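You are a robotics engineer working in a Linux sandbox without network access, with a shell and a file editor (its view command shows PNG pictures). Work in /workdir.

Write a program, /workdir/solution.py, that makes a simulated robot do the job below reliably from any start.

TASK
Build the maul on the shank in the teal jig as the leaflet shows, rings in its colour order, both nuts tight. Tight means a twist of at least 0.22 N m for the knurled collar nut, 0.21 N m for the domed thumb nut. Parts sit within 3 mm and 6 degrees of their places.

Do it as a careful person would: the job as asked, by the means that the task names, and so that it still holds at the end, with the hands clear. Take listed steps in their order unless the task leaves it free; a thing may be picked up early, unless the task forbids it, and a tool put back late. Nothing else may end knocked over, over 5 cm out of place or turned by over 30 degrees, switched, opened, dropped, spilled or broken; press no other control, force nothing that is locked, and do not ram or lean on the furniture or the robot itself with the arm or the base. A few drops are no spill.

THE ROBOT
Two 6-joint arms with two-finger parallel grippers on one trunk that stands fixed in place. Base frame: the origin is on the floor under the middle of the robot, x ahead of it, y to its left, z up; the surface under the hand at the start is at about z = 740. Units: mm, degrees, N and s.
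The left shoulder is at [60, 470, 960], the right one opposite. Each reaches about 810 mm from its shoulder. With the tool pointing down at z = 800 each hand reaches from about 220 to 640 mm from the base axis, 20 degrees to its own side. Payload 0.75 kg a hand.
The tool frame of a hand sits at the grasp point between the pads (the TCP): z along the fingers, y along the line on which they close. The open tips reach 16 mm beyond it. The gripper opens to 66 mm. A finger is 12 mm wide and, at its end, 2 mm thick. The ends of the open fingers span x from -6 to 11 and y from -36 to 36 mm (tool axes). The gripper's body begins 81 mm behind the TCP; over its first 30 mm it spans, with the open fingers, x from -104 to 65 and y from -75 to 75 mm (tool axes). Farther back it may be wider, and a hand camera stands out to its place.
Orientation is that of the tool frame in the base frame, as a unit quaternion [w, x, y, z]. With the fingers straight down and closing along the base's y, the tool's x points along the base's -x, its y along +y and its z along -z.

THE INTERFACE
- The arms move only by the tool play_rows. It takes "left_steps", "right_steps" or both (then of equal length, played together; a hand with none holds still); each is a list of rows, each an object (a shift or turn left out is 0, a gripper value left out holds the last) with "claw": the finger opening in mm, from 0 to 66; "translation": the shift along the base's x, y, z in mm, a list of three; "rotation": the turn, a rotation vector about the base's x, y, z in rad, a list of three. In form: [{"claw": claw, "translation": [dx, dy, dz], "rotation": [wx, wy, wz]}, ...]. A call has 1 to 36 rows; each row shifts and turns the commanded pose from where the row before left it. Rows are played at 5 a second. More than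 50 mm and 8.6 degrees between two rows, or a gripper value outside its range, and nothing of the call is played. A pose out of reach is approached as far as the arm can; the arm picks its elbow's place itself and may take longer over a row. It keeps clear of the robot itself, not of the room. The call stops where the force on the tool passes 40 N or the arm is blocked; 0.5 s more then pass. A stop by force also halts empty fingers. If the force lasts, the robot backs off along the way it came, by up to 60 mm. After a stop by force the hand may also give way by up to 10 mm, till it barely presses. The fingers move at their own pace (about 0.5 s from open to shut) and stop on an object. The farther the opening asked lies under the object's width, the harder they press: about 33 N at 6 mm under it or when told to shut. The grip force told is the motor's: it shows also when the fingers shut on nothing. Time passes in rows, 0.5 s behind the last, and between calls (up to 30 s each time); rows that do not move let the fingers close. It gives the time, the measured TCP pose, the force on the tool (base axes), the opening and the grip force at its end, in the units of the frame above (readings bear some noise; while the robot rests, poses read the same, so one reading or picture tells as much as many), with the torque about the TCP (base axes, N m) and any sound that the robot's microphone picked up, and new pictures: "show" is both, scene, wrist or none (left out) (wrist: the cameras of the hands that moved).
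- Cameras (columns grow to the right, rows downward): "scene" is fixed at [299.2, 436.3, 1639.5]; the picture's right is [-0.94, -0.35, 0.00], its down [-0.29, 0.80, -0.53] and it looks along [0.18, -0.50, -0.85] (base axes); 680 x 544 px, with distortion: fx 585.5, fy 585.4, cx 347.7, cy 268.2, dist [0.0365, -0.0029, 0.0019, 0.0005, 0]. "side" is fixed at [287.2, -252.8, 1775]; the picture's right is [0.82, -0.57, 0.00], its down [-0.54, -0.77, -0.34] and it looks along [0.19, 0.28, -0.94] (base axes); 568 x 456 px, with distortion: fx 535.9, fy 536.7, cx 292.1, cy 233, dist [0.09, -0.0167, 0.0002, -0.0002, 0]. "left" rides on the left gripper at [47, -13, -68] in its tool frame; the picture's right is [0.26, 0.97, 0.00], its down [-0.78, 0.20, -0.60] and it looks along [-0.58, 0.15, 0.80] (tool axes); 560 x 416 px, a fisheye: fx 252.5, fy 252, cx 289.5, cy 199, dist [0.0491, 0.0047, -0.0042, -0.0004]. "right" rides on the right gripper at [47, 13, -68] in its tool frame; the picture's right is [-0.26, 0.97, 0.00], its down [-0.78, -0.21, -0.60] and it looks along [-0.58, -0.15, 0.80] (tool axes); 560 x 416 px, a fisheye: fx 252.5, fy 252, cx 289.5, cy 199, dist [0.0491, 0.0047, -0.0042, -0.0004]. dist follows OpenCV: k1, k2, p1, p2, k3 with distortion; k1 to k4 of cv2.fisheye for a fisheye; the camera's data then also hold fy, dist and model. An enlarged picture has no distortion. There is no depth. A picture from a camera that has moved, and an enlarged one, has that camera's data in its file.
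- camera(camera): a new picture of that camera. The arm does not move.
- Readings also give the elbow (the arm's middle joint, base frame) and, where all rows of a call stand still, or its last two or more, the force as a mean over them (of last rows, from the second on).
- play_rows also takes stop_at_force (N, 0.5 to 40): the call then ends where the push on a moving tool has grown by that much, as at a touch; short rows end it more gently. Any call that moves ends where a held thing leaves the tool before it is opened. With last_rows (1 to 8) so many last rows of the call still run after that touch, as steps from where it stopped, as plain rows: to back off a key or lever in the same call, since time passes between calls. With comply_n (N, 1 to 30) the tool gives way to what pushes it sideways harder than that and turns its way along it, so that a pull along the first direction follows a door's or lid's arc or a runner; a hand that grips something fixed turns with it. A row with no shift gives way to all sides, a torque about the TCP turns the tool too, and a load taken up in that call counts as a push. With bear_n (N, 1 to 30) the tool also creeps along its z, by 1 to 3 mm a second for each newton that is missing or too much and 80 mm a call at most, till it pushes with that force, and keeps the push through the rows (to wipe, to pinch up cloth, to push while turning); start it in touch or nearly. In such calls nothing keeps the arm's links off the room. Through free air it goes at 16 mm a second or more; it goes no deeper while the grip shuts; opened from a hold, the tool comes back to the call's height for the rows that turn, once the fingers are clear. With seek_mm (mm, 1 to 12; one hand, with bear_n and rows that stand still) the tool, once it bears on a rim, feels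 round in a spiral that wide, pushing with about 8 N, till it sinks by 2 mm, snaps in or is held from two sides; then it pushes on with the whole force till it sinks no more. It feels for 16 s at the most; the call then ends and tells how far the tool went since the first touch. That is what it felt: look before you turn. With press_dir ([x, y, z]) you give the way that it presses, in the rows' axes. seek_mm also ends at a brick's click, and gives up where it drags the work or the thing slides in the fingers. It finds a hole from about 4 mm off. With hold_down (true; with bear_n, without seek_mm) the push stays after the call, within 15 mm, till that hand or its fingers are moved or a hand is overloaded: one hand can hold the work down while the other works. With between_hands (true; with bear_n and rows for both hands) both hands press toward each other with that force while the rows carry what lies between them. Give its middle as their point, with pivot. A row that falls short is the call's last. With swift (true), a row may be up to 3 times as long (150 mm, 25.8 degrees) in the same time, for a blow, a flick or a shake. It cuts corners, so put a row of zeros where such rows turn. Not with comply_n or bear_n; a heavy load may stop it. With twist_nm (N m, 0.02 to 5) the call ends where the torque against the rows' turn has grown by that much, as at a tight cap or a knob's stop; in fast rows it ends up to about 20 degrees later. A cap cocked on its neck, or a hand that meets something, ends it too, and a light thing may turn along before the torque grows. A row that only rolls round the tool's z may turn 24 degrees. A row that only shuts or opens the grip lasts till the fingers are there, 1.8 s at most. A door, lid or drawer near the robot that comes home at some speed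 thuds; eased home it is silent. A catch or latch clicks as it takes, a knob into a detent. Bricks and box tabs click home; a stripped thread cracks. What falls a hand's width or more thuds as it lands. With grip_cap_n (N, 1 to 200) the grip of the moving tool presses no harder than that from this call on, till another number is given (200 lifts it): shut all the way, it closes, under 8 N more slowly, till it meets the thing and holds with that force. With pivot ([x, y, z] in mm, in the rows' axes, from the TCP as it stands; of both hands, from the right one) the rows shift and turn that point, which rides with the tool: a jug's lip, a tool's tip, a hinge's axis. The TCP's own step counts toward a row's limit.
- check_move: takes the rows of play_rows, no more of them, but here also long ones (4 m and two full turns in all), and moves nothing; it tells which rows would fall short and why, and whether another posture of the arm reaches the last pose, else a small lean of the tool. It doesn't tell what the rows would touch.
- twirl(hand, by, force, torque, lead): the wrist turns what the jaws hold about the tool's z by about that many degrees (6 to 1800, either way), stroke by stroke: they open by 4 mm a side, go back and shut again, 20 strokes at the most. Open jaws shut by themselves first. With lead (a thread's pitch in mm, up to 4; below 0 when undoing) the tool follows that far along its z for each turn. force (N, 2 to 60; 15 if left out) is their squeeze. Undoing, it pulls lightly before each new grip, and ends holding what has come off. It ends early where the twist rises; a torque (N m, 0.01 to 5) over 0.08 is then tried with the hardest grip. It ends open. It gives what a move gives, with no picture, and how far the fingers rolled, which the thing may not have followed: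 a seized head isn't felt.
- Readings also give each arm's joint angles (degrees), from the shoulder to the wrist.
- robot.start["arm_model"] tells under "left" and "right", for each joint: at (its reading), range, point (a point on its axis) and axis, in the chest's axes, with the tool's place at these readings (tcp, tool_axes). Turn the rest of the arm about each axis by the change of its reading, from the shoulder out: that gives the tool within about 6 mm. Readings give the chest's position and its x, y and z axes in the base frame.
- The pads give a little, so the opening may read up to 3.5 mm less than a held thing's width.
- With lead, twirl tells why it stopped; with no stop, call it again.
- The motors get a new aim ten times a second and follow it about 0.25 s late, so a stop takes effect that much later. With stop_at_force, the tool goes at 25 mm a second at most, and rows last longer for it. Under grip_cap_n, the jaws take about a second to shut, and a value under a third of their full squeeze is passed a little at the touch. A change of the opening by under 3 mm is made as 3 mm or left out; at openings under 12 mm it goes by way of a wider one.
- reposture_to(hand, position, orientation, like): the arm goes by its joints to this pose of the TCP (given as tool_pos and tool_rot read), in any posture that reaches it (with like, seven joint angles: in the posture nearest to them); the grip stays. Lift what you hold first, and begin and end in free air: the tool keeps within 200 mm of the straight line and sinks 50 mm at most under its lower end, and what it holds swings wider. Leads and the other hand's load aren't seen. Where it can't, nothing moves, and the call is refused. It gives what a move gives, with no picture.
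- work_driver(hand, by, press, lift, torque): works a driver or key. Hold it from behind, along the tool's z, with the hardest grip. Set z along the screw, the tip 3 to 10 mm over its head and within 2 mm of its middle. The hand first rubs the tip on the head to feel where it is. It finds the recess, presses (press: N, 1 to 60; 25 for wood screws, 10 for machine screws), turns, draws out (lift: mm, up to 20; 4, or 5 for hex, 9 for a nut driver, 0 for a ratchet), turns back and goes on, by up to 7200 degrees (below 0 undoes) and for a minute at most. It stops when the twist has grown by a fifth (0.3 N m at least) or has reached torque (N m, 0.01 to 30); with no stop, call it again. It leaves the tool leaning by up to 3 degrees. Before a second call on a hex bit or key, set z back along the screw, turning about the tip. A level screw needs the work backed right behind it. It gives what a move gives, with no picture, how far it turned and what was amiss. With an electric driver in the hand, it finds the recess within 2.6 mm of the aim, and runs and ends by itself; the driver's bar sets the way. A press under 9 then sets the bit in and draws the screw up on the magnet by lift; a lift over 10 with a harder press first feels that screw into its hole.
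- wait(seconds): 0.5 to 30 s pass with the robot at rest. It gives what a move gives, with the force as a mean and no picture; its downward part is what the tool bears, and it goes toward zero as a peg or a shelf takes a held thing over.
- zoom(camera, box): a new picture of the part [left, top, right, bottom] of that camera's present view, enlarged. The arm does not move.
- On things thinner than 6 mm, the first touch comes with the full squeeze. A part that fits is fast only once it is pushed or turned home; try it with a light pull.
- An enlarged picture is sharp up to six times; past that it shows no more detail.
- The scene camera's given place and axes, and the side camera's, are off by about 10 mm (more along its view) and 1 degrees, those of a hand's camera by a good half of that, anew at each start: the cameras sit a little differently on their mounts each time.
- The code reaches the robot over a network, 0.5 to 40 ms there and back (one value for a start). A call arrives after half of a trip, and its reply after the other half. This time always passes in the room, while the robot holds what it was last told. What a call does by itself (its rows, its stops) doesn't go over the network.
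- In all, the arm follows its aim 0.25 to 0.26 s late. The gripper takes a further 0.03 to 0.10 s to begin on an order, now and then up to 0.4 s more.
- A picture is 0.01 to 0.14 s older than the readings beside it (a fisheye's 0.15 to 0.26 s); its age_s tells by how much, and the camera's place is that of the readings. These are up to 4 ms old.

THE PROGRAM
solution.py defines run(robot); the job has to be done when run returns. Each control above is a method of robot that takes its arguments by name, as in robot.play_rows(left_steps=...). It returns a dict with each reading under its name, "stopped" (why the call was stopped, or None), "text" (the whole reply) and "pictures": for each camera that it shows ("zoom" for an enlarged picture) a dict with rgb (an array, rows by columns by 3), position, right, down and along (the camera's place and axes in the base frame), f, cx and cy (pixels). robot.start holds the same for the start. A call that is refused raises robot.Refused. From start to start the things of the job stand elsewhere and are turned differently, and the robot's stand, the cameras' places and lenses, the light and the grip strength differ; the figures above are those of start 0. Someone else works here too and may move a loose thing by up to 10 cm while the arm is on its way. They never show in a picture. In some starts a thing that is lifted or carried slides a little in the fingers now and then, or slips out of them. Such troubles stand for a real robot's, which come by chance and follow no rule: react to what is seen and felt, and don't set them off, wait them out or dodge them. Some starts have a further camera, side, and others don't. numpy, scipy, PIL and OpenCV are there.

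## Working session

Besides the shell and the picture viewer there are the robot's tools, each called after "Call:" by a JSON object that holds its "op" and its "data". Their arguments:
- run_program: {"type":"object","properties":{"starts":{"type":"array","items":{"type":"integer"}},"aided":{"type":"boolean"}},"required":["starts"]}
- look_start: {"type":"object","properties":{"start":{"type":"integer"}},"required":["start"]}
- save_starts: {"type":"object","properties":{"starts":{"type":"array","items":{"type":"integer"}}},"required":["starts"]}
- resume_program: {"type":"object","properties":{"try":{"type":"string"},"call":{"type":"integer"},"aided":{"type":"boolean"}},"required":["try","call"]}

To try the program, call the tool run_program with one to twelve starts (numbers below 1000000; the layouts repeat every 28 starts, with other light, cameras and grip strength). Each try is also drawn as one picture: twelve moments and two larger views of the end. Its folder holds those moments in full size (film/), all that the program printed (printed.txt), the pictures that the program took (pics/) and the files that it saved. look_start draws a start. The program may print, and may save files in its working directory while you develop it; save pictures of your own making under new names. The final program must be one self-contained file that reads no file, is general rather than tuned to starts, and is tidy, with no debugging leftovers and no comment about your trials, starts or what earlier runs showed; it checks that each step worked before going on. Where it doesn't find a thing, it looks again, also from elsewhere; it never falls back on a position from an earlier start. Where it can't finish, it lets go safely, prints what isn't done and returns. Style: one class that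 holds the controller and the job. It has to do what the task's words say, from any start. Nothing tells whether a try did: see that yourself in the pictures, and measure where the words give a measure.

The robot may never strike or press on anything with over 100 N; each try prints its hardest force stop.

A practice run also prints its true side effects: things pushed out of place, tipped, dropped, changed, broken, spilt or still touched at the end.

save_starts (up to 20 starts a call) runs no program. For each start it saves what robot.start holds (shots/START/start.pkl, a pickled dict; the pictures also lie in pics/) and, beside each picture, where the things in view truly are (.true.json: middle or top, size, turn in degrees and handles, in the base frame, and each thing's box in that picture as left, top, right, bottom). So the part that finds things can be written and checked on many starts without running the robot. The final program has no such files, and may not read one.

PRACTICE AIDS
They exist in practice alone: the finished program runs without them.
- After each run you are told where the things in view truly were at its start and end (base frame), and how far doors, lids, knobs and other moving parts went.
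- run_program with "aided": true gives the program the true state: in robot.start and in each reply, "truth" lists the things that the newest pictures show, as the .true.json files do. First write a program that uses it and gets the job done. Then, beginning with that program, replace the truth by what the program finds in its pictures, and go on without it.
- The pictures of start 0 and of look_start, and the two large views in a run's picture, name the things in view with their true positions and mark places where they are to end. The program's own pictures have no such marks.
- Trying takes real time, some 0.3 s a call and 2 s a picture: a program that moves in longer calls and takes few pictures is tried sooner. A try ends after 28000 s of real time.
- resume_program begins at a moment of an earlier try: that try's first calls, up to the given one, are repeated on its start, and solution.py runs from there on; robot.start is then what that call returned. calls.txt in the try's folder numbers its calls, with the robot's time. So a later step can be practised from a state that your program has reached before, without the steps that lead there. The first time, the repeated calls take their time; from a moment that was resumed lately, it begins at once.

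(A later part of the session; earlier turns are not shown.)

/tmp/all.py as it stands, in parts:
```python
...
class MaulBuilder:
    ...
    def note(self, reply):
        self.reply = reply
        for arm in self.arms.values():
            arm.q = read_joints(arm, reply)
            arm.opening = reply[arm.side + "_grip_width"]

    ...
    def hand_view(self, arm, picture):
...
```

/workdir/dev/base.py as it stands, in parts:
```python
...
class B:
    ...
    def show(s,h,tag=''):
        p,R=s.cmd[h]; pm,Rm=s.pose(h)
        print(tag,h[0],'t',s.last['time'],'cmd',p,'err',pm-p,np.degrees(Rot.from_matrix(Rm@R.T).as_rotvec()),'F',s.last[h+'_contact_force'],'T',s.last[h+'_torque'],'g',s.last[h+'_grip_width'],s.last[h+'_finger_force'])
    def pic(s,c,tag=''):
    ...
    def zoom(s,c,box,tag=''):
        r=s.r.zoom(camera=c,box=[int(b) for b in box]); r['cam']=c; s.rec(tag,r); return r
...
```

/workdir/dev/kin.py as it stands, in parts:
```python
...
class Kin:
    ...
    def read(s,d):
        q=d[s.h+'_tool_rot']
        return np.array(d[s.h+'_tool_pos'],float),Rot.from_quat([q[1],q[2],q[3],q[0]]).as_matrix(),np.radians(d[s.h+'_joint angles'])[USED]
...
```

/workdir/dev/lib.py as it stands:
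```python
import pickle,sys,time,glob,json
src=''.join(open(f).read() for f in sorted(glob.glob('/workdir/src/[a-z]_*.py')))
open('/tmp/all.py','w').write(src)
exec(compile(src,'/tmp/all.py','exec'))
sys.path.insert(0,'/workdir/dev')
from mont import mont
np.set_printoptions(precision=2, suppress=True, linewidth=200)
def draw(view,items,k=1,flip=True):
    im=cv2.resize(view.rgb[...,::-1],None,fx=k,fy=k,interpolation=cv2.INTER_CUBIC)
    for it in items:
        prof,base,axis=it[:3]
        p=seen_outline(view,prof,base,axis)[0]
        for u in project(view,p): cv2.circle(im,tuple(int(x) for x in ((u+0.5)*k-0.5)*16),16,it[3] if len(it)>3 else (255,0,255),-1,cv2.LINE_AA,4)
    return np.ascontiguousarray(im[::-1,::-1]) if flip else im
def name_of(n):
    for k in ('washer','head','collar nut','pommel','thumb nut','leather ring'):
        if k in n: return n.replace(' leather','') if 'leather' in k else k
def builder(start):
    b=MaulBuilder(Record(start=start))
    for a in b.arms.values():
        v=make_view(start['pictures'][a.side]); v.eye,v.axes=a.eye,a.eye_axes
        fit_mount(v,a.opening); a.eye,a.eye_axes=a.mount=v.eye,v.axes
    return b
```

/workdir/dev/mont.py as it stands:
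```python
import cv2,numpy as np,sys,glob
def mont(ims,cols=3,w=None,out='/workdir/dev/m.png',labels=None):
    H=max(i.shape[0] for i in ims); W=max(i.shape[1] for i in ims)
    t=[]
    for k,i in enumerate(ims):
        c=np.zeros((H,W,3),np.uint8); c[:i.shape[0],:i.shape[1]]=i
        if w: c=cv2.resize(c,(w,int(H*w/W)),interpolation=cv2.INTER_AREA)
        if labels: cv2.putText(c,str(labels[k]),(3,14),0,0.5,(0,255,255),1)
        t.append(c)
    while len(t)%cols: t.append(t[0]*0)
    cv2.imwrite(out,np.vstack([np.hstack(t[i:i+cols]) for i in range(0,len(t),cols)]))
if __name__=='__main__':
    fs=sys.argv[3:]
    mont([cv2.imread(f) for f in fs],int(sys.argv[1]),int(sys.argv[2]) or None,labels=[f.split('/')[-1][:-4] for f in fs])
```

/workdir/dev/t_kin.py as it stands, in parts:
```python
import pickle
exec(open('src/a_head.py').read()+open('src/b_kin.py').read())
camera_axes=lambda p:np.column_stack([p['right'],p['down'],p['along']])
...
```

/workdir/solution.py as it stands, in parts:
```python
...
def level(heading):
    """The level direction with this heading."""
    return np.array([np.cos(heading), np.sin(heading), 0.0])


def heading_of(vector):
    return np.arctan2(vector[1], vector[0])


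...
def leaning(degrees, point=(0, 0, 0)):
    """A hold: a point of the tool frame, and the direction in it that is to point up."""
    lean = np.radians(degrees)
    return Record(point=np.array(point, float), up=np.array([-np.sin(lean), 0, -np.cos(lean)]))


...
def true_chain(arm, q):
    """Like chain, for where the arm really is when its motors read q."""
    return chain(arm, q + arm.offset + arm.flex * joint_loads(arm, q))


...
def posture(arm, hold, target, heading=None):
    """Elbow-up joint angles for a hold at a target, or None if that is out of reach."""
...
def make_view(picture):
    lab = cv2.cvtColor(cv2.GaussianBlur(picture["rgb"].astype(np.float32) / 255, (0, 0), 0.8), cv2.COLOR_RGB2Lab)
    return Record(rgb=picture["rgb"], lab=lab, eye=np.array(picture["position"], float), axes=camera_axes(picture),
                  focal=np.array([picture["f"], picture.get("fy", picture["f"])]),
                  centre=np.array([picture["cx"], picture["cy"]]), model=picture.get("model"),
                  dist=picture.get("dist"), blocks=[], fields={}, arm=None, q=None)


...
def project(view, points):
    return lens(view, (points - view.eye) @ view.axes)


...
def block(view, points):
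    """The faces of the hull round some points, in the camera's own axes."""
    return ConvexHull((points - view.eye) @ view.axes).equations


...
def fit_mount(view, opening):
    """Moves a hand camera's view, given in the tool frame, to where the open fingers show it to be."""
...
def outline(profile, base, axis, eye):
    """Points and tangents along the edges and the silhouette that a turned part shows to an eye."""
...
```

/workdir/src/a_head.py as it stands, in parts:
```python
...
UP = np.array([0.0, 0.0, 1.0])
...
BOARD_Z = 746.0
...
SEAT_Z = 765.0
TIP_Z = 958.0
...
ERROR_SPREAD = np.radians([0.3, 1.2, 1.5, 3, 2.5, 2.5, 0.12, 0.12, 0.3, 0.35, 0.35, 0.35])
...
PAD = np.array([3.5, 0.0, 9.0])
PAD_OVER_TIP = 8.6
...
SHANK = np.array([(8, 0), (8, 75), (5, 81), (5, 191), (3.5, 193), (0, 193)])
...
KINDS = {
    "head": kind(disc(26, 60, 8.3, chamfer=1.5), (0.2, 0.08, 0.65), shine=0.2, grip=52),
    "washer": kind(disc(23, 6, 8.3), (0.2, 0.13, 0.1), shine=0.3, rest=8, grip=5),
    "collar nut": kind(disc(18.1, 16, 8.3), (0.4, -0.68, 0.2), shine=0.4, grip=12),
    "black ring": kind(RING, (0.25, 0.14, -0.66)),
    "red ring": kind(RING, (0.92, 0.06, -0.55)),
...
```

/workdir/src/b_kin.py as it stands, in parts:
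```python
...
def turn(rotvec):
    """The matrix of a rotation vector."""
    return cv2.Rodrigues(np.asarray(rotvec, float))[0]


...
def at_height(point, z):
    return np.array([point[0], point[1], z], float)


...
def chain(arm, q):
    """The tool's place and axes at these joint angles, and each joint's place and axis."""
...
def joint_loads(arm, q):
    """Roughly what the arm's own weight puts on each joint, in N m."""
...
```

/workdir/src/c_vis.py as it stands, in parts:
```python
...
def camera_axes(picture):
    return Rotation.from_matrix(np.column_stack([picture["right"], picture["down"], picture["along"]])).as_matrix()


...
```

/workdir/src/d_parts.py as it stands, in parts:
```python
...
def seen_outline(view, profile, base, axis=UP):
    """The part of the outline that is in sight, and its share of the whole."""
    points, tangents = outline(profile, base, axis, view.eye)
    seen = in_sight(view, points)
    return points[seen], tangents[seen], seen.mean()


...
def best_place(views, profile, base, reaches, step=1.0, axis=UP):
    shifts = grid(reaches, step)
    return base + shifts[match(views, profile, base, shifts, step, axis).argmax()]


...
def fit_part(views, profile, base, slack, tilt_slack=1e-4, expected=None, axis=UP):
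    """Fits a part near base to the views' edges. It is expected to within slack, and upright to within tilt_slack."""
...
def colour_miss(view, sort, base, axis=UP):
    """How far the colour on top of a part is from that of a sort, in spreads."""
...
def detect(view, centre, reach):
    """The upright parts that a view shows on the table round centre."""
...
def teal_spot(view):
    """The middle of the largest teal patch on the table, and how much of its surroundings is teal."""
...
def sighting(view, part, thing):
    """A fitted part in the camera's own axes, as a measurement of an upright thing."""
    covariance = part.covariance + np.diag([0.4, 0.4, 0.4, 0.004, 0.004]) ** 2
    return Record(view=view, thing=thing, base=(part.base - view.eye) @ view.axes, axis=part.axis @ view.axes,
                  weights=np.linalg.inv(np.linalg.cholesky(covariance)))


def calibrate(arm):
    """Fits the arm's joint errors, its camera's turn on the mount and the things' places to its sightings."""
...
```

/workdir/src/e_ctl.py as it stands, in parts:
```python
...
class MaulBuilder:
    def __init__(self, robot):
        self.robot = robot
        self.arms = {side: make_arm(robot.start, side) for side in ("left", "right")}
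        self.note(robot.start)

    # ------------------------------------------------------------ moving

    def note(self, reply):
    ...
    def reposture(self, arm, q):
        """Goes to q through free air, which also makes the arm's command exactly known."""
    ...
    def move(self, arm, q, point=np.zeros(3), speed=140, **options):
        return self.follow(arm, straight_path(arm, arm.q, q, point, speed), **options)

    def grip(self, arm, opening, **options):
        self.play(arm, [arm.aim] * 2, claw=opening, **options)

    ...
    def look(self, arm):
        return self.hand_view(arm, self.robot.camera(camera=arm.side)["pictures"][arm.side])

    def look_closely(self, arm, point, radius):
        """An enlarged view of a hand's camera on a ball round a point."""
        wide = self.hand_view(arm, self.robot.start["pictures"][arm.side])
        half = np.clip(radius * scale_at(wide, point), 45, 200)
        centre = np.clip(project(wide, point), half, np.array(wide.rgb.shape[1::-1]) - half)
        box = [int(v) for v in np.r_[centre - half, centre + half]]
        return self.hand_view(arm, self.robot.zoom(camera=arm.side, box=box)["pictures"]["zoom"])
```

```bash
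cd /workdir && cat > dev/b8.py <<'E'
exec(open('/workdir/dev/lib.py').read())
out=[]
for run in ('010_start3','010_start4','010_start5','010_start6','011_start5','011_start6'):
    L=pickle.load(open(f'runs/{run}/log.pkl','rb'))
    b=builder(L['start'])
    for a in b.arms.values():
        shank=None
        for sh in L['shots']:
            if sh['side']!=a.side or sh['tag']=='gripper': continue
            b.note(sh['reply']); v=b.hand_view(a,sh['picture']); v.tag=sh['tag']
            if sh['tag'] in('home','survey'):
                for p in detect(v,np.array([530,165 if a.side=='left' else -330,0]),160):
                    near=[t for t in a.things if t.name==p.name and np.linalg.norm((t.base-p.base)[:2])<45]
                    if not near: near=[Record(name=p.name,base=at_height(p.base,BOARD_Z+KINDS[p.name].rest))]; a.things+=near
                    a.sightings.append(sighting(v,p,near[0]))
            elif sh['tag']=='shank':
                if not sh['picture'].get('model'): continue
                R=(8,8,4)
                if shank is None: shank=Record(name='shank',base=at_height(teal_spot(v)[0],SEAT_Z)); R=(24,24,0)
                p=fit_part([v],SHANK,best_place([v],SHANK,shank.base,R),np.ones(3)*10,0.03)
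                print(run,a.side,p.base,np.degrees(p.axis[:2]),round(p.score,2),round(p.share,2),np.sqrt(np.diag(p.covariance)))
                if p.score>0.25: a.sightings.append(sighting(v,p,shank))
            elif not sh['picture'].get('model'):
                for t in a.things:
                    if t.name==name_of(sh['tag']) and seen_outline(v,KINDS[t.name].profile,t.base)[2]>0.5:
                        P=KINDS[t.name].profile; p=fit_part([v],P,best_place([v],P,t.base,(10,10,4)),np.ones(3)*10,0.05)
                        if p.score>0.4: a.sightings.append(sighting(v,p,t))
            else: continue
            calibrate(a)
        for s in a.sightings: s.view.rgb=s.view.lab=s.view.fields=None
        if a.sightings: out.append((run,a))
pickle.dump(out,open('dev/sight.pkl','wb'))
E
python3 dev/b8.py
```

```text
010_start3 left [523.5  -80.02 767.98] [0.29 0.03] 0.39 1.0 [1.22 1.28 1.9  0.02 0.02]
010_start3 left [523.25 -79.29 767.59] [0.36 0.12] 0.4 1.0 [0.64 0.65 0.29 0.01 0.01]
010_start3 left [523.88 -79.89 765.28] [ 0.77 -0.2 ] 0.4 1.0 [0.77 0.76 2.02 0.01 0.01]
010_start3 left [523.76 -77.89 767.4 ] [-0.05  0.12] 0.3 0.24 [4.1  3.8  2.06 0.02 0.02]
010_start3 right [514.74 -83.32 765.68] [0.76 0.12] 0.4 1.0 [1.36 1.07 1.81 0.01 0.02]
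010_start3 right [514.05 -84.85 765.48] [0.7  0.48] 0.44 1.0 [0.51 0.39 0.26 0.01 0.01]
010_start3 right [514.27 -84.22 763.07] [1.11 0.67] 0.44 1.0 [0.95 0.74 2.24 0.01 0.01]
010_start3 right [517.45 -83.49 762.78] [-0.13  0.01] 0.44 0.27 [4.31 2.82 1.89 0.02 0.02]
010_start3 right [513.29 -84.97 762.22] [0.31 0.84] 0.41 0.9 [0.38 1.74 2.   0.02 0.  ]
010_start3 right [513.31 -85.69 763.94] [ 0.59 -0.02] 0.37 0.77 [0.97 0.38 1.9  0.   0.01]
010_start4 left [516.1  -81.09 766.91] [ 0.04 -0.26] 0.42 1.0 [1.1  1.17 1.8  0.02 0.01]
010_start4 left [515.29 -81.11 766.58] [ 0.11 -0.21] 0.49 1.0 [0.39 0.39 0.27 0.01 0.01]
010_start4 left [515.88 -80.75 764.04] [ 0.32 -0.54] 0.47 1.0 [0.7  0.68 1.9  0.01 0.01]
010_start4 left [516.06 -81.26 764.79] [-0.17  0.13] 0.26 0.24 [4.29 3.93 2.19 0.02 0.02]
010_start4 right [526.09 -90.24 765.46] [1.02 0.48] 0.39 1.0 [1.73 1.26 2.25 0.01 0.02]
010_start4 right [522.81 -91.71 767.38] [ 0.19 -0.19] 0.47 1.0 [0.5  0.37 0.25 0.01 0.01]
010_start4 right [524.21 -92.71 764.91] [0.79 0.45] 0.51 1.0 [0.85 0.56 1.82 0.01 0.01]
010_start4 right [526.74 -91.51 764.45] [-0.32 -0.37] 0.42 0.27 [4.44 2.44 1.78 0.01 0.02]
010_start4 right [522.64 -92.88 764.08] [0.15 0.37] 0.46 1.0 [0.26 0.64 1.78 0.01 0.  ]
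010_start4 right [521.94 -93.88 764.31] [ 0.67 -0.43] 0.46 0.68 [1.38 0.54 1.8  0.   0.01]
010_start5 left [510.83 -95.48 765.97] [-0.29 -0.13] 0.34 1.0 [1.51 1.8  2.45 0.02 0.01]
010_start5 left [509.69 -93.53 768.28] [ 0.43 -1.09] 0.4 1.0 [0.49 0.55 0.33 0.01 0.01]
010_start5 left [508.92 -93.15 765.68] [ 0.22 -0.72] 0.41 1.0 [0.67 0.75 1.89 0.01 0.01]
010_start5 left [507.66 -91.8  768.06] [-0.6   0.35] 0.47 0.24 [3.91 4.21 2.1  0.02 0.02]
010_start6 left [504.29 -96.52 767.76] [-0.09 -0.03] 0.39 1.0 [1.02 1.2  1.64 0.02 0.01]
010_start6 left [503.73 -95.69 766.82] [-0.04 -0.38] 0.42 1.0 [0.56 0.67 0.29 0.01 0.01]
010_start6 left [502.92 -94.47 765.89] [ 0.13 -0.49] 0.44 1.0 [0.67 0.76 1.94 0.01 0.01]
010_start6 left [500.79 -93.48 766.8 ] [ 0.15 -0.12] 0.45 0.22 [4.39 4.52 2.04 0.02 0.02]
011_start5 left [505.65 -84.48 765.2 ] [-0.46 -0.9 ] 0.4 1.0 [0.47 0.54 0.41 0.01 0.01]
011_start5 left [504.74 -84.66 763.98] [-0.72 -0.44] 0.44 1.0 [0.42 0.49 0.37 0.01 0.  ]
011_start5 left [506.81 -85.3  764.48] [-0.63 -0.59] 0.31 0.71 [1.21 1.47 1.41 0.02 0.02]
011_start5 right [512.97 -75.06 765.95] [1.1  0.63] 0.42 1.0 [0.57 0.46 0.47 0.01 0.01]
011_start5 right [513.02 -74.96 764.8 ] [-0.15 -0.22] 0.5 1.0 [0.5  0.36 0.35 0.   0.01]
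011_start5 right [511.01 -76.89 765.88] [0.92 0.63] 0.43 0.76 [1.05 0.8  0.65 0.01 0.02]
011_start6 left [501.17 -90.88 764.88] [ 0.02 -0.83] 0.44 1.0 [0.44 0.51 0.34 0.01 0.01]
011_start6 left [500.27 -90.84 765.39] [-0.16 -0.63] 0.5 1.0 [0.4  0.5  0.35 0.01 0.  ]
011_start6 left [501.63 -90.82 764.62] [-0.35 -0.29] 0.4 0.62 [1.02 1.27 1.08 0.02 0.01]
011_start6 right [510.95 -59.65 764.42] [-0.35  0.23] 0.4 1.0 [0.55 0.44 0.45 0.01 0.02]
011_start6 right [512.43 -59.15 764.18] [-0.29 -0.22] 0.47 1.0 [0.62 0.47 0.44 0.01 0.01]
011_start6 right [511.82 -59.24 765.37] [0.58 1.02] 0.35 0.73 [1.19 1.02 1.   0.01 0.02]
```

```bash
cd /workdir && cat > dev/b9.py <<'E'
exec(open('/workdir/dev/lib.py').read())
D=pickle.load(open('dev/sight.pkl','rb'))
def fit(arm,extra):
    things = list({id(s.thing): s.thing for s in arm.sightings}.values()); views=list({id(s.view): s.view for s in arm.sightings}.values())
    for v in views: v.loads=joint_loads(arm,v.q)
    sp=np.r_[np.radians([.3,1.2,1.5,3,2.5,2.5, 0,.12,.12,2*('f' in extra),.3,5*('f' in extra), .35,.35,.35]),np.ones(3)*3*('m' in extra),np.ones(6)*0.02*('g' in extra)]
    def gaps(x):
        e=x[:24]*sp; M=turn(e[12:15])
        for v in views:
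            tcp,tool=chain(arm,v.q+e[:6]+e[6:12]*v.loads+e[18:24]*(v.q-views[0].q))[:2]
            v.eye=tcp+tool@(PAD+M@(arm.mount[0]-PAD)+e[15:18]); v.axes=tool@M@arm.mount[1]
        for t,p in zip(things,x[24:].reshape(-1,2)): t.base=at_height(p,t.base[2])
        return np.array([s.weights @ np.r_[s.view.eye + s.view.axes @ s.base - s.thing.base,(s.view.axes @ s.axis)[1::-1] * [-1, 1]] for s in arm.sightings])
    x=least_squares(lambda x:np.r_[gaps(x).ravel(),x[:24]],np.concatenate([np.zeros(24)]+[t.base[:2] for t in things]),x_scale='jac',loss='soft_l1',f_scale=2,ftol=1e-4).x
    g=gaps(x); e=x[:24]*sp
    print('  ',f'{extra:4}',round((g**2).sum()),len(g),np.degrees(e[:6]),np.degrees(e[7:12]),np.degrees(e[12:15]),e[15:18] if 'm' in extra else '',e[18:]*100 if 'g' in extra else '')
for run,a in D:
    if run in('010_start5',): continue
    print(run,a.side)
    for ex in ('','f','m','g'): fit(a,ex)
E
python3 dev/b9.py
```

```text
010_start3 left
        98 55 [ 0.    0.18 -0.24 -0.62 -1.63  1.95] [ 0.01 -0.03 -0.    0.21  0.  ] [-0.03 -0.03 -0.03]  
   f    97 55 [ 0.    0.16 -0.22 -0.62 -1.62  1.95] [ 0.01 -0.02  0.12  0.23 -0.17] [-0.03 -0.06 -0.03]  
   m    89 55 [ 0.01  0.37 -0.45 -0.63 -1.4   1.96] [-0.    0.01  0.   -0.08 -0.  ] [-0.07 -0.17 -0.04] [ 0.84 -0.14 -1.2 ] 
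   g    84 55 [ 0.   -0.28  0.33 -0.61 -1.47  1.97] [-0.02 -0.01  0.    0.35  0.  ] [-0.03 -0.31 -0.02]  [ 0.75  0.54 -0.08 -0.88  0.05 -0.33]
010_start3 right
        159 34 [ 0.02 -0.52  0.13 -1.52  1.07 -0.45] [ 0.07 -0.04 -0.    0.27 -0.  ] [-0.15  0.03  0.  ]  
   f    160 34 [ 0.02 -0.52  0.13 -1.52  1.08 -0.45] [ 0.07 -0.03  0.08  0.28  0.17] [-0.15  0.    0.  ]  
   m    155 34 [ 0.03 -0.14 -0.09 -1.56  1.06 -0.43] [ 0.04  0.   -0.    0.17 -0.  ] [-0.2   0.01 -0.01] [-0.53 -0.36 -1.3 ] 
   g    149 34 [ 0.03 -0.61 -0.03 -1.51  1.01 -0.35] [ 0.09  0.02 -0.   -0.09  0.  ] [-0.11  0.18 -0.01]  [ 0.4  -0.18 -0.13  0.54 -0.47  0.16]
010_start4 left
        83 54 [-0.01  0.2  -0.63  0.12  0.53 -0.76] [ 0.01  0.   -0.    0.25  0.  ] [0.01 0.1  0.01]  
   f    81 54 [-0.01  0.28 -0.68  0.14  0.49 -0.75] [ 0.01 -0.01 -0.38  0.2  -0.12] [0.01 0.19 0.02]  
   m    82 54 [-0.01  0.12 -0.58  0.13  0.59 -0.76] [ 0.01 -0.01 -0.    0.21  0.  ] [-0.01  0.05  0.01] [ 0.52 -0.08  0.22] 
   g    72 54 [-0.01 -0.47 -0.15  0.16  0.71 -0.76] [ 0.03  0.01  0.    0.34 -0.  ] [ 0.01 -0.07  0.02]  [ 0.85  0.7   0.41 -0.06  0.38  0.03]
010_start4 right
        217 32 [ 0.03  0.19 -0.48 -4.7   0.96  1.63] [ 0.03 -0.03 -0.    0.5  -0.  ] [ 0.06 -0.16  0.03]  
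   f    217 32 [ 0.03  0.19 -0.48 -4.7   0.96  1.63] [ 0.03 -0.02  0.07  0.51 -0.17] [ 0.06 -0.18  0.03]  
   m    213 32 [ 0.03  0.53 -0.69 -4.71  1.1   1.61] [ 0.    0.01 -0.    0.24 -0.  ] [ 0.04 -0.27  0.03] [ 0.34 -0.01 -1.28] 
   g    203 32 [ 0.05 -0.28 -0.42 -4.69  1.08  1.69] [ 0.07  0.04 -0.    0.1  -0.  ] [ 0.11 -0.18  0.02]  [ 0.89 -0.13  0.13  0.06 -0.33  0.05]
010_start6 left
        248 60 [-0.01  0.6  -1.41  3.93  0.89  0.57] [-0.04  0.06  0.    0.45 -0.  ] [ 0.04  0.06 -0.07]  
   f    238 60 [-0.03  0.8  -1.55  3.95  0.82  0.56] [-0.04  0.03 -0.78  0.33 -0.14] [ 0.04  0.24 -0.06]  
   m    231 60 [ 0.    0.02 -0.74  3.83  0.76  0.62] [-0.01 -0.01  0.    0.5   0.  ] [ 0.18  0.03 -0.01] [0.65 1.14 1.18] 
   g    199 60 [-0.06 -0.88 -0.25  3.96  1.17  0.56] [ 0.03  0.05 -0.    0.58  0.  ] [ 0.1  -0.26 -0.05]  [1.81 1.11 0.86 0.14 0.79 0.36]
011_start5 left
        316 36 [ 0.06 -0.83  0.7   1.77  1.49 -0.97] [ 0.05 -0.11 -0.    0.27 -0.  ] [ 0.02 -0.08 -0.1 ]  
   f    314 36 [ 0.05 -0.95  0.77  1.76  1.56 -0.95] [ 0.05 -0.09  0.51  0.32 -0.13] [ 0.03 -0.18 -0.1 ]  
   m    226 36 [ 0.   -0.9   0.6   1.55  1.68 -0.89] [ 0.05 -0.08  0.    0.15 -0.  ] [ 0.41 -0.24  0.01] [ 1.29  3.41 -0.19] 
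   g    275 36 [ 0.07 -1.61  0.3   1.76  2.27 -0.98] [ 0.13  0.03 -0.   -0.01 -0.  ] [ 0.14 -0.42 -0.1 ]  [ 1.55  0.77  1.34 -0.69  0.55 -0.06]
011_start5 right
        211 32 [-0.   -0.43  0.15  1.16 -0.08  1.09] [ 0.04 -0.01  0.    0.19 -0.  ] [ 0.14 -0.09  0.01]  
   f    208 32 [-0.   -0.47  0.15  1.16 -0.04  1.09] [ 0.04 -0.01  0.47  0.28 -0.06] [ 0.13 -0.17  0.01]  
   m    202 32 [ 0.01 -0.23 -0.    1.18  0.07  1.05] [ 0.03  0.01 -0.   -0.07  0.  ] [ 0.14 -0.18  0.02] [ 0.7   0.31 -1.05] 
   g    197 32 [-0.   -0.63 -0.3   1.16  0.18  1.11] [ 0.1   0.06 -0.    0.15 -0.  ] [ 0.12 -0.21  0.01]  [ 0.09 -0.23  0.42 -0.94 -0.05 -0.52]
011_start6 left
        227 44 [-0.01 -0.85  0.27  3.86  0.54  0.5 ] [ 0.06 -0.03  0.    0.27  0.  ] [-0.1  -0.03 -0.09]  
   f    224 44 [-0.01 -0.76  0.21  3.86  0.5   0.49] [ 0.06 -0.04 -0.38  0.21 -0.22] [-0.1   0.05 -0.09]  
   m    206 44 [-0.02 -0.91  0.22  3.76  0.6   0.58] [ 0.07 -0.03 -0.    0.31  0.  ] [ 0.1  -0.07 -0.01] [0.49 1.59 0.31] 
   g    171 44 [ 0.   -1.59 -0.14  3.86  1.09  0.41] [ 0.19  0.05  0.   -0.11 -0.  ] [ 0.02 -0.14 -0.1 ]  [1.53 0.16 1.24 0.59 0.47 0.29]
011_start6 right
        607 34 [ 0.01  0.44 -0.79  5.68 -0.83 -0.33] [-0.02 -0.1  -0.    0.06 -0.  ] [ 0.23 -0.18 -0.08]  
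   f    598 34 [ 0.    0.35 -0.76  5.7  -0.7  -0.34] [-0.02 -0.09  0.94  0.17  0.15] [ 0.22 -0.35 -0.08]  
   m    519 34 [-0.    0.43 -0.67  5.88 -0.72 -0.44] [-0.02 -0.12  0.   -0.28 -0.  ] [ 0.52 -0.29 -0.01] [ 0.85  2.9  -0.75] 
   g    568 34 [ 0.02  0.58 -2.71  5.7  -0.4  -0.36] [ 0.11  0.12  0.   -0.06 -0.  ] [ 0.2  -0.12 -0.08]  [-0.91 -0.56  1.32 -0.99  0.   -0.65]
```

```bash
cd /workdir && cat > dev/b10.py <<'E'
exec(open('/workdir/dev/lib.py').read())
L=pickle.load(open(f'runs/011_start6/log.pkl','rb'))
b=MaulBuilder(Record(start=L['start']))
for sh in L['shots']:
    if sh['side']!='right' or not sh['picture'].get('model'): continue
    b.note(sh['reply']); a=b.arms['right']; tcp,tool=chain(a,a.q)[:2]; p=sh['picture']
    print(sh['tag'][:8],tool.T@(p['position']-tcp),np.degrees(Rotation.from_matrix(tool.T@camera_axes(p)@a.eye_axes.T).as_rotvec()),np.degrees(a.q))
D=pickle.load(open('dev/sight.pkl','rb'))
a=D[-1][1]; calibrate(a)
for s in a.sightings:
    print(s.view.tag[:6],s.thing.name[:6],s.base-(s.thing.base-s.view.eye)@s.view.axes,s.base,np.degrees(s.view.axes@s.axis)[:2])
E
python3 dev/b10.py
```

```text
home [ 47.45  12.79 -67.37] [0.02 0.02 0.01] [ 28.02  -5.4  108.39  -0.3   66.98   0.09]
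survey [ 47.2   12.47 -67.31] [ 0.01 -0.05 -0.06] [ 16.3   13.09 104.31  -0.17  57.48  -0.06]
survey [ 47.6   12.52 -67.14] [ 0.    0.02 -0.03] [ 16.14   6.49 139.44   0.09  -5.9   -0.31]
survey [ 47.31  12.48 -67.2 ] [-0.    0.07 -0.04] [  2.89  16.68 110.01  29.55  39.89 -69.2 ]
survey [ 47.33  12.71 -67.51] [0.01 0.01 0.  ] [ 29.39  16.67 109.9  -29.12  39.99  68.3 ]
maul hea [ 47.38  12.66 -67.29] [ 0.   -0.02 -0.01] [18.69 26.55 98.25  0.37 25.53 -0.33]
maul hea [ 47.42  12.69 -67.56] [-0.02  0.03 -0.05] [ 19.08  25.66 118.78   0.81  -9.39  -0.39]
steel he [ 47.21  12.55 -67.58] [ 0.03  0.02 -0.03] [  8.46  22.78 110.5   -0.28  21.51   0.03]
steel he [ 47.29  12.75 -67.3 ] [-0.    0.01 -0.  ] [  8.77  18.68 134.74   0.88 -15.69  -0.92]
knurled  [ 47.6   12.66 -67.43] [ 0.    0.   -0.05] [27.71 28.67 99.51  0.2  26.89 -0.5 ]
knurled  [ 47.37  12.45 -67.21] [ 0.02  0.   -0.05] [ 28.3   22.88 126.08  -0.22 -10.9    0.48]
pommel r [ 47.22  12.48 -67.35] [0.03 0.01 0.02] [ 23.59  19.82 115.04  -0.02  19.99  -0.32]
pommel r [ 47.36  12.76 -67.43] [-0.   -0.    0.02] [ 23.33  16.76 138.82   0.83 -17.33  -0.38]
domed th [ 47.42  12.51 -67.71] [ 0.02  0.03 -0.05] [ 17.24  12.81 127.29   0.93  14.75  -1.48]
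domed th [ 47.61  12.72 -67.35] [-0.02  0.01 -0.11] [ 17.67  11.71 150.07   0.09 -23.87   0.28]
shank [ 47.46  12.57 -67.41] [0.01 0.02 0.01] [ 40.26  12.27 105.72  -0.08  37.21   0.12]
shank [ 47.65  12.62 -67.38] [-0.01  0.06 -0.04] [ 40.77  21.62 111.76   4.89  -1.41  -5.11]
shank [ 47.53  12.61 -67.34] [ 0.01 -0.   -0.09] [ 40.46  10.02 103.8    0.62  18.31  -0.69]
home pommel [ 0.8  -0.13 -1.03] [ -51.47 -115.98  348.29] [ 0.42 -2.42]
home collar [ 0.5  -1.15  2.14] [  2.16 -90.11 391.94] [ 1.82 -1.47]
home washer [-2.47 -0.91  5.14] [-170.15  -77.53  358.68] [-0.35 -2.61]
home thumb  [-1.03 -2.63  5.25] [-105.38 -144.88  315.02] [-0.04 -2.21]
survey pommel [ 0.46 -1.04  2.57] [ 44.59 -98.29 239.01] [-0.45 -1.04]
survey collar [ 0.79 -0.89  2.82] [108.42 -77.9  268.03] [0.82 0.66]
survey washer [-1.32 -0.51  3.12] [-63.47 -41.92 261.12] [-2.39  0.5 ]
survey thumb  [-0.12 -0.9   2.69] [ -17.46 -118.15  210.93] [-3.45 -1.9 ]
survey washer [ 3.65 -1.7   2.11] [-40.58 -73.62 211.03] [-0.25 -0.48]
survey collar [ 3.84  0.83 -0.62] [ 125.91 -120.66  202.77] [-0.05  0.82]
survey thumb  [4.06 0.34 0.93] [   5.39 -110.29  128.23] [-1.46 -1.07]
survey pommel [ 5.29 -1.37  2.45] [  66.   -117.27  167.44] [-1.25 -0.63]
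survey head [ 2.38  1.24 -2.64] [ 65.58 -88.47 275.33] [-0.1  -0.03]
survey washer [-1.77 -0.51  3.31] [ -43.57 -103.12  169.72] [-2.13 -0.14]
survey collar [-2.05  1.19 -1.21] [104.94 -95.44 254.47] [-0.59  2.09]
survey pommel [ 1.   -1.48  4.42] [  76.65 -121.31  198.86] [-0.75 -0.92]
survey pommel [-0.33 -2.42  3.63] [  -0.68 -114.61  162.77] [-1.68  1.47]
survey collar [-0.14 -0.73  0.99] [  70.52 -128.    160.3 ] [1.04 1.43]
survey head [-1.41  1.32 -0.98] [ 67.55 -71.65 242.51] [-0.05  0.55]
survey thumb  [-1.06 -1.02  1.73] [-70.44 -98.8  160.31] [-0.48  1.76]
survey washer [-1.63 -0.83  3.35] [-57.02 -39.91 243.13] [-1.42  2.06]
maul h head [-1.34  1.53 -0.37] [ -9.27 -97.4  170.58] [-0.11  0.22]
maul h head [1.1  0.26 0.01] [ 15.47 -77.26 168.41] [ 0.03 -0.27]
steel  washer [-1.13  1.22 -0.64] [ -5.84 -71.96 130.87] [-0.08  0.15]
steel  washer [ 1.53  0.29 -0.88] [ 22.15 -57.66 154.87] [ 0.02 -0.18]
knurle collar [-0.84  0.03 -0.3 ] [ -8.94 -80.38 136.46] [0.02 0.46]
knurle collar [ 0.88 -1.37 -0.42] [ 15.77 -64.1  161.03] [0.14 0.31]
pommel pommel [-0.11  0.09 -0.06] [-11.56 -80.2  137.76] [0.02 0.11]
pommel pommel [-0.48 -0.55 -0.05] [ 19.33 -64.17 159.02] [-0.04  0.15]
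domed  thumb  [-0.15  1.74 -0.5 ] [ -8.12 -79.44 133.98] [0.43 0.46]
domed  thumb  [-0.75  0.48 -1.15] [ 17.93 -63.55 156.41] [0.61 0.41]
shank shank [ 0.   -0.57 -0.12] [  8.9  -88.37 284.52] [-0.35  0.15]
shank shank [-0.44 -0.65  0.7 ] [  -2.29 -119.29  173.13] [-0.31 -0.27]
shank shank [-0.14 -0.06 -0.29] [ -43.89 -225.56  184.37] [0.58 1.02]
```

```bash
cd /workdir && python3 - <<'E'
s=open('src/a_head.py').read()
s+='''
# The leaflet's order, from the jig up.
LEAFLET = ["head", "washer", "collar nut", "black ring", "red ring", "brown ring", "beige ring", "brown ring",
           "beige ring", "brown ring", "red ring", "black ring", "pommel", "thumb nut"]
'''
open('src/a_head.py','w').write(s)
s=open('src/e_ctl.py').read()
s=s.replace('''        self.note(robot.start)

''','''        self.note(robot.start)
        self.top = SEAT_Z

''',1)
s=s.replace('''        return self.hand_view(arm, self.robot.zoom(camera=arm.side, box=box)["pictures"]["zoom"])
''','''        view = self.hand_view(arm, self.robot.zoom(camera=arm.side, box=box)["pictures"]["zoom"])
        view.table = arm.table
        return view
''')
s=s.replace('''        return self.hand_view(arm, self.robot.camera(camera=arm.side)["pictures"][arm.side])
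''','''        view = self.hand_view(arm, self.robot.camera(camera=arm.side)["pictures"][arm.side])
        arm.table = view.table
        return view
''')
open('src/e_ctl.py','w').write(s)
E
cat > src/f_job.py <<'E'

    def look_at(self, arm, point, distance, lean, swing=0):
        """Views a point past the fingertips, with the hand leaning and swung by so many degrees; None if out of reach."""
        hold = leaning(lean, arm.eye + distance * np.array([-0.2, 0.0, 0.98]))
        q = posture(arm, hold, point, heading_of(point - arm.shoulder) + np.radians(swing) if swing else None)
        if q is None:
            return None
        self.move(arm, q, speed=200, rest=1)
        return self.look(arm)

    # ------------------------------------------------------------ surveying

    def prepare(self, arm):
        view = make_view(self.robot.start["pictures"][arm.side])
        view.eye, view.axes = arm.eye, arm.eye_axes
        fit_mount(view, arm.opening)
        arm.eye, arm.eye_axes = arm.mount = view.eye, view.axes
        arm.inward = -np.sign(arm.shoulder[1])
        arm.home = posture(arm, leaning(10), at_height(arm.shoulder + 360 * level(0.5 * arm.inward), 1020))
        self.reposture(arm, arm.home)

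    def take_stock(self, view, centre, reach):
        """Adds the parts in a view to its arm's things and sightings."""
        arm = view.arm
        for part in detect(view, centre, reach):
            known = [t for t in arm.things if t.name == part.name and np.linalg.norm((t.base - part.base)[:2]) < 45]
            if not known:
                known = [Record(name=part.name, base=at_height(part.base, BOARD_Z + KINDS[part.name].rest))]
                arm.things += known
            arm.sightings.append(sighting(view, part, known[0]))
        if arm.sightings:
            calibrate(arm)

    def survey(self, arm):
        """Finds the parts and the shank on an arm's side, and calibrates the arm on them."""
        for radius, bearing in SCAN:
            spot = at_height(arm.shoulder + radius * level(np.radians(bearing) * arm.inward), BOARD_Z)
            self.take_stock(self.look_at(arm, spot, 370, 8), spot, 180)
            if len(arm.things) >= 3:
                break
        for distance, lean, swing in ((250, 5, 0), (220, 25, 35), (220, 25, -35), (230, 25, 0), (210, 42, 0)):
            centre = np.median([thing.base for thing in arm.things], axis=0)
            view = self.look_at(arm, centre, distance, lean, swing)
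            if view:
                self.take_stock(view, centre, 140)
        self.move(arm, arm.home, speed=200)
        for radius, bearing in SCAN[1:]:
            spot = at_height(arm.shoulder + radius * level(np.radians(bearing) * arm.inward), BOARD_Z)
            jig, share = teal_spot(self.look_at(arm, spot, 400, 18))
            if share > 0.25:
                break
        view = self.look_at(arm, at_height(jig, 800), 300, 25)
        arm.shank = Record(base=best_place([view], SHANK, at_height(teal_spot(view)[0], SEAT_Z), (24, 24, 0)))
        arm.outward = level(heading_of(arm.shank.base - arm.shoulder))
        arm.lean = next(lean for lean in range(35, 60)
                        if posture(arm, leaning(lean, PAD), at_height(arm.shank.base + 6 * arm.outward, TIP_Z + 30)) is not None)
        for height, distance, lean, swing in ((850, 200, 35, 0), (890, 170, 30, 45), (890, 170, 30, -45), (900, 160, 45, 0)):
            view = self.look_at(arm, at_height(arm.shank.base, height), distance, lean, swing)
            if view:
                shank = fit_part([view], SHANK, best_place([view], SHANK, arm.shank.base, (8, 8, 0)), np.array([10, 10, 3]), 0.03)
                if shank.score > 0.25:
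                    arm.sightings.append(sighting(view, shank, arm.shank))
                    calibrate(arm)
        arm.post = posture(arm, leaning(45, PAD), at_height(arm.shank.base - 180 * arm.outward, TIP_Z + 30))
        self.move(arm, arm.home, speed=200)

    # ------------------------------------------------------------ fetching and threading

    def bring(self, arm, hold, target, **options):
        """Takes a hold upright along a straight line to a target."""
        return self.move(arm, posture(arm, hold, target), hold.point, **options)

    def pick(self, arm, thing):
        sort = KINDS[thing.name]
        hold = leaning(arm.lean, PAD)
        hold.point -= max(sort.grip, PAD_OVER_TIP + 1 - sort.rest) * hold.up
        opening = min(66, 2 * sort.radius + 16)
        self.bring(arm, hold, thing.base + 40 * UP, claw=opening, speed=200, rest=1)
        view = self.look(arm)
        base = best_place([view], sort.profile, thing.base, (12, 12, 0))
        views = [view, self.look_closely(arm, base + sort.height / 2 * UP, np.hypot(sort.radius, sort.height / 2) + 8)]
        part = fit_part(views, sort.profile, base, np.array([10, 10, 2]), 0.005)
        self.trace("pick", views, sort.profile, part, off=part.base - thing.base, colour=colour_miss(view, sort, part.base))
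        self.bring(arm, hold, part.base + 10 * UP, speed=60)
        self.bring(arm, hold, part.base, speed=20)
        for _ in range(2):
            miss = part.base - self.held_at(arm, hold)
            self.trace("down", miss=miss)
            if miss[2] > -1.2 and np.linalg.norm(miss) < 2.5:
                break
            self.bring(arm, hold, part.base, speed=20)
        self.grip(arm, 0)
        self.trace("grip", width=arm.opening, miss=part.base - self.held_at(arm, hold))
        self.bring(arm, hold, part.base + 35 * UP, speed=60)
        return hold

    @staticmethod
    def held_at(arm, hold):
        tcp, tool = true_chain(arm, arm.q)[:2]
        return tcp + tool @ hold.point

    def bare_shank(self):
        """The profile of the shank above the parts that are on it."""
        foot = self.top + 4 - SEAT_Z
        return np.vstack([(np.interp(foot, SHANK[:, 1], SHANK[:, 0]), foot), SHANK[SHANK[:, 1] > foot]])

    def measure(self, arm, hold, sort):
        """Measures how the held part sits in the hand, and where the hand has to take it to meet the shank."""
        base, shank, views, shifts = self.held_at(arm, hold), self.bare_shank(), [], []
        for hand in sorted(self.arms.values(), key=lambda hand: hand is not arm):
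            there = base + hand.shank.base - arm.shank.base
            view = self.look_closely(hand, there + (sort.height / 2 - 15) * UP, 36 + sort.height / 2)
            view.blocks.append(block(view, outline(sort.profile + [2, 0], there - 2 * UP, UP, view.eye)[0]))
            place = best_place([view], shank, hand.shank.base, (4, 4, 0))
            seen = fit_part([view], shank, place, np.array([1, 1, 1.0]), 0.003, expected=hand.shank.base)
            self.trace("shank", [view], shank, seen, off=seen.base - hand.shank.base)
            view.blocks.pop()
            shifts.append(arm.shank.base - seen.base + (TIP_Z - SEAT_Z) * (UP - seen.axis))
            view.eye = view.eye + shifts[-1]
            views.append(view)
        place = best_place(views, sort.profile, base + shifts[0], (6, 6, 6))
        part = fit_part(views, sort.profile, place, 3, 0.05, expected=base + shifts[0])
        tcp, tool = true_chain(arm, arm.q)[:2]
        self.trace("held", views, sort.profile, part, off=(part.base - shifts[0] - base) @ np.array([arm.outward, np.cross(UP, arm.outward), UP]).T)
        return Record(point=(part.base - shifts[0] - tcp) @ tool, up=part.axis @ tool), arm.shank.base - shifts[0]

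    def thread(self, arm, hold, sort, seat):
        self.bring(arm, hold, at_height(arm.shank.base - 80 * arm.outward, TIP_Z + 14), speed=200)
        self.bring(arm, hold, at_height(arm.shank.base, TIP_Z + 12), speed=100, rest=1)
        hold, foot = self.measure(arm, hold, sort)
        tip = foot + (TIP_Z - SEAT_Z) * UP
        for height in (7, 4, 3, 3):
            self.bring(arm, hold, tip + height * UP, speed=20)
            miss = tip + height * UP - self.held_at(arm, hold)
            self.trace("over", miss=miss)
            if height < 5 and np.linalg.norm(miss[:2]) < 0.7:
                break
        depth = 0
        while depth < TIP_Z - seat:
            depth = min(depth + (12 if depth < 20 else 25), TIP_Z - seat)
            self.bring(arm, hold, tip - depth * UP, speed=20 if depth < 20 else 50, learn=False)
            miss = tip - depth * UP - self.held_at(arm, hold)
            self.trace("in", depth=depth, miss=miss, force=self.reply[arm.side + "_contact_force"])
            if miss[2] < -8:
                raise RuntimeError("blocked")
        return hold, foot

    def let_go(self, arm, hold, sort):
        self.grip(arm, min(66, 2 * sort.radius + 16))
        self.bring(arm, hold, self.held_at(arm, hold) - 50 * arm.outward + 15 * UP, speed=80, rest=1)
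        view = self.look(arm)
        seat = at_height(arm.shank.base, self.top)
        part = fit_part([view], sort.profile, best_place([view], sort.profile, seat, (2, 2, 20)), np.array([1, 1, 5]), 0.02)
        self.trace("seat", [view], sort.profile, part, off=part.base - seat)
        self.move(arm, arm.post, speed=200)

    def trace(self, *args, **values):
        pass
E
cat >> src/a_head.py <<'E'

# Spots that cover the table in front of an arm: distance from its shoulder, and degrees toward the other arm.
SCAN = [(520, 28), (600, 45), (550, 0), (420, 70), (660, 20), (330, 35), (450, -30), (620, 70)]
E
cat > dev/wrap.py <<'E'


# ================= development harness =================
import pickle, time, copy, traceback, os
np.set_printoptions(precision=2, suppress=True, linewidth=200)
def _fmt(v):
    if isinstance(v,(float,np.floating)): return f'{v:.2f}'
    if isinstance(v,(list,tuple,np.ndarray)):
        try: return '['+' '.join(f'{x:.2f}' for x in np.ravel(v))+']'
        except Exception: pass
    return str(v)
class Dev(MaulBuilder):
    count=0
    def trace(self,tag,views=None,profile=None,part=None,**values):
        line=f"{self.reply['time']:.0f} {tag} "+' '.join(f'{k}={_fmt(v)}' for k,v in values.items())
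        if part is not None: line+=f' score={part.score:.2f} share={part.share:.2f} tilt={_fmt(np.degrees(part.axis[:2]))}'
        for v in views or []:
            im=np.ascontiguousarray(v.rgb[...,::-1])
            if part is not None:
                for u in project(v,seen_outline(v,profile,part.base,part.axis)[0]): cv2.circle(im,tuple(int(x) for x in u*16),12,(255,0,255),-1,cv2.LINE_AA,4)
            cv2.imwrite(f't{self.count:03}_{tag}.jpg',im[::-1,::-1]); line+=f' #{self.count}'; self.count+=1
        with open('trace.txt','a') as f: f.write(line+'\n')
    def save(self,name,**extra):
        arms=copy.copy(self.arms)
        for k,a in arms.items():
            arms[k]=a=copy.copy(a); a.sightings=[]
        st={k:v for k,v in self.__dict__.items() if k not in('robot','reply','arms')}
        pickle.dump(dict(arms=arms,state=st,extra=extra),open(name+'.pkl','wb')); self.trace('saved '+name,time=self.reply['time'])
    def load(self,path):
        d=pickle.load(open(path,'rb')); self.arms=d['arms']; self.__dict__.update(d['state']); self.note(self.robot.start); return d['extra']
def resumed(robot,path):
    b=Dev.__new__(Dev); b.robot=robot; return b,b.load(path)
E
cat > dev/e6.py <<'E'
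def run(robot):
    b=Dev(robot)
    for a in b.arms.values(): b.prepare(a)
    for a in b.arms.values():
        b.survey(a); b.trace('survey',errors=np.degrees(a.errors*ERROR_SPREAD),shank=a.shank.base,lean=a.lean,things=' '.join(t.name[:3] for t in a.things),res=np.percentile(calibrate(a),[50,90,100]))
    for a in b.arms.values(): b.move(a,a.post,speed=200)
    b.save('surveyed')
    for name in LEAFLET[:3]:
        arm,thing=[(a,t) for a in b.arms.values() for t in a.things if t.name==name][0]
        sort=KINDS[name]; b.trace('== '+name)
        hold=b.pick(arm,thing)
        hold,foot=b.thread(arm,hold,sort,b.top+(5 if 'nut' not in name else 16))
        if 'nut' in name: break
        b.let_go(arm,hold,sort); b.top+=sort.height
    b.save('nut',hold=hold,foot=foot)
E
cat > dev/mk <<'E'
#!/bin/bash
cd /workdir; cat src/[a-y]_*.py dev/wrap.py dev/$1.py > solution.py; python3 -c "import solution"; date
E
chmod +x dev/mk; dev/mk e6
```

```text
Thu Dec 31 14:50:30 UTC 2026
```

Call:
{"op": "run_program", "data": {"starts": [3,6], "aided": true}}

```text
start 3: the program ran to its end; ended at 243 s after 124 calls; force stops 0; side effects: maul collar is still touched; picture: runs/012_start3/film.png
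truly, at the start (base frame, mm): maul head middle [594.0, -329.0, 776.0], turned 70.0 degrees; steel head washer middle [551.0, -449.0, 757.0], turned 70.0 degrees; black leather ring middle [517.0, 133.0, 751.0], turned 90.0 degrees; red leather ring middle [452.0, 263.0, 751.0], turned 90.0 degrees; brown leather ring middle [584.0, 197.0, 751.0], turned 90.0 degrees; beige leather ring middle [451.0, 68.0, 751.0], turned 90.0 degrees; brown leather ring middle [518.0, 263.0, 751.0], turned 90.0 degrees; beige leather ring middle [583.0, 132.0, 751.0], turned 90.0 degrees; brown leather ring middle [451.0, 133.0, 751.0], turned 90.0 degrees; red leather ring middle [517.0, 68.0, 751.0], turned 90.0 degrees; black leather ring middle [584.0, 262.0, 751.0], turned 90.0 degrees; pommel ring middle [479.0, -352.0, 750.0], turned 70.0 degrees; knurled collar nut middle [503.0, -284.0, 754.0], turned 70.0 degrees; domed thumb nut middle [456.0, -418.0, 756.0], turned 70.0 degrees; maul shank middle [515.0, -80.0, 856.0], turned -90.0 degrees; blue leather ring middle [452.0, 198.0, 751.0], turned 90.0 degrees
truly, at the end (base frame, mm): maul head middle [514.0, -81.0, 795.0], turned 94.0 degrees; steel head washer middle [514.0, -81.0, 828.0], turned 109.0 degrees; black leather ring middle [517.0, 133.0, 751.0], turned 90.0 degrees; red leather ring middle [452.0, 263.0, 751.0], turned 90.0 degrees; brown leather ring middle [584.0, 197.0, 751.0], turned 90.0 degrees; beige leather ring middle [451.0, 68.0, 751.0], turned 90.0 degrees; brown leather ring middle [518.0, 263.0, 751.0], turned 90.0 degrees; beige leather ring middle [583.0, 132.0, 751.0], turned 90.0 degrees; brown leather ring middle [451.0, 133.0, 751.0], turned 90.0 degrees; red leather ring middle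 [517.0, 68.0, 751.0], turned 90.0 degrees; black leather ring middle [584.0, 262.0, 751.0], turned 90.0 degrees; pommel ring middle [479.0, -352.0, 750.0], turned 70.0 degrees; knurled collar nut middle [514.0, -80.0, 851.0], turned 87.0 degrees; domed thumb nut middle [456.0, -418.0, 756.0], turned 70.0 degrees; maul shank middle [514.0, -80.0, 856.0], turned -90.0 degrees; maul jig middle [515.0, -80.0, 752.0], turned -90.0 degrees

start 6: the program ran to its end; ended at 247 s after 123 calls; force stops 0; side effects: maul collar is still touched; picture: runs/012_start6/film.png
truly, at the start (base frame, mm): maul head middle [594.0, -289.0, 776.0], turned 59.0 degrees; steel head washer middle [529.0, -399.0, 757.0], turned 59.0 degrees; black leather ring middle [526.0, 130.0, 751.0], turned 75.0 degrees; red leather ring middle [497.0, 273.0, 751.0], turned 75.0 degrees; brown leather ring middle [607.0, 175.0, 751.0], turned 75.0 degrees; beige leather ring middle [445.0, 85.0, 751.0], turned 75.0 degrees; brown leather ring middle [560.0, 255.0, 751.0], turned 75.0 degrees; beige leather ring middle [590.0, 113.0, 751.0], turned 75.0 degrees; brown leather ring middle [462.0, 147.0, 751.0], turned 75.0 degrees; red leather ring middle [509.0, 67.0, 751.0], turned 75.0 degrees; black leather ring middle [624.0, 238.0, 751.0], turned 75.0 degrees; pommel ring middle [477.0, -290.0, 750.0], turned 59.0 degrees; knurled collar nut middle [514.0, -228.0, 754.0], turned 59.0 degrees; domed thumb nut middle [442.0, -350.0, 756.0], turned 59.0 degrees; maul shank middle [515.0, -80.0, 856.0], turned -90.0 degrees; blue leather ring middle [480.0, 210.0, 751.0], turned 75.0 degrees
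truly, at the end (base frame, mm): maul head middle [514.0, -80.0, 795.0], turned 82.0 degrees; steel head washer middle [515.0, -80.0, 828.0], turned 95.0 degrees; black leather ring middle [526.0, 130.0, 751.0], turned 75.0 degrees; red leather ring middle [497.0, 273.0, 751.0], turned 75.0 degrees; brown leather ring middle [607.0, 175.0, 751.0], turned 75.0 degrees; beige leather ring middle [445.0, 85.0, 751.0], turned 75.0 degrees; brown leather ring middle [560.0, 255.0, 751.0], turned 75.0 degrees; beige leather ring middle [590.0, 113.0, 751.0], turned 75.0 degrees; brown leather ring middle [462.0, 147.0, 751.0], turned 75.0 degrees; red leather ring middle [509.0, 67.0, 751.0], turned 75.0 degrees; black leather ring middle [624.0, 238.0, 751.0], turned 75.0 degrees; pommel ring middle [477.0, -289.0, 750.0], turned 59.0 degrees; knurled collar nut middle [513.0, -82.0, 854.0], turned 76.0 degrees; domed thumb nut middle [442.0, -349.0, 756.0], turned 59.0 degrees; maul shank middle [515.0, -80.0, 856.0], turned -90.0 degrees; maul jig middle [515.0, -80.0, 752.0], turned -90.0 degrees
```

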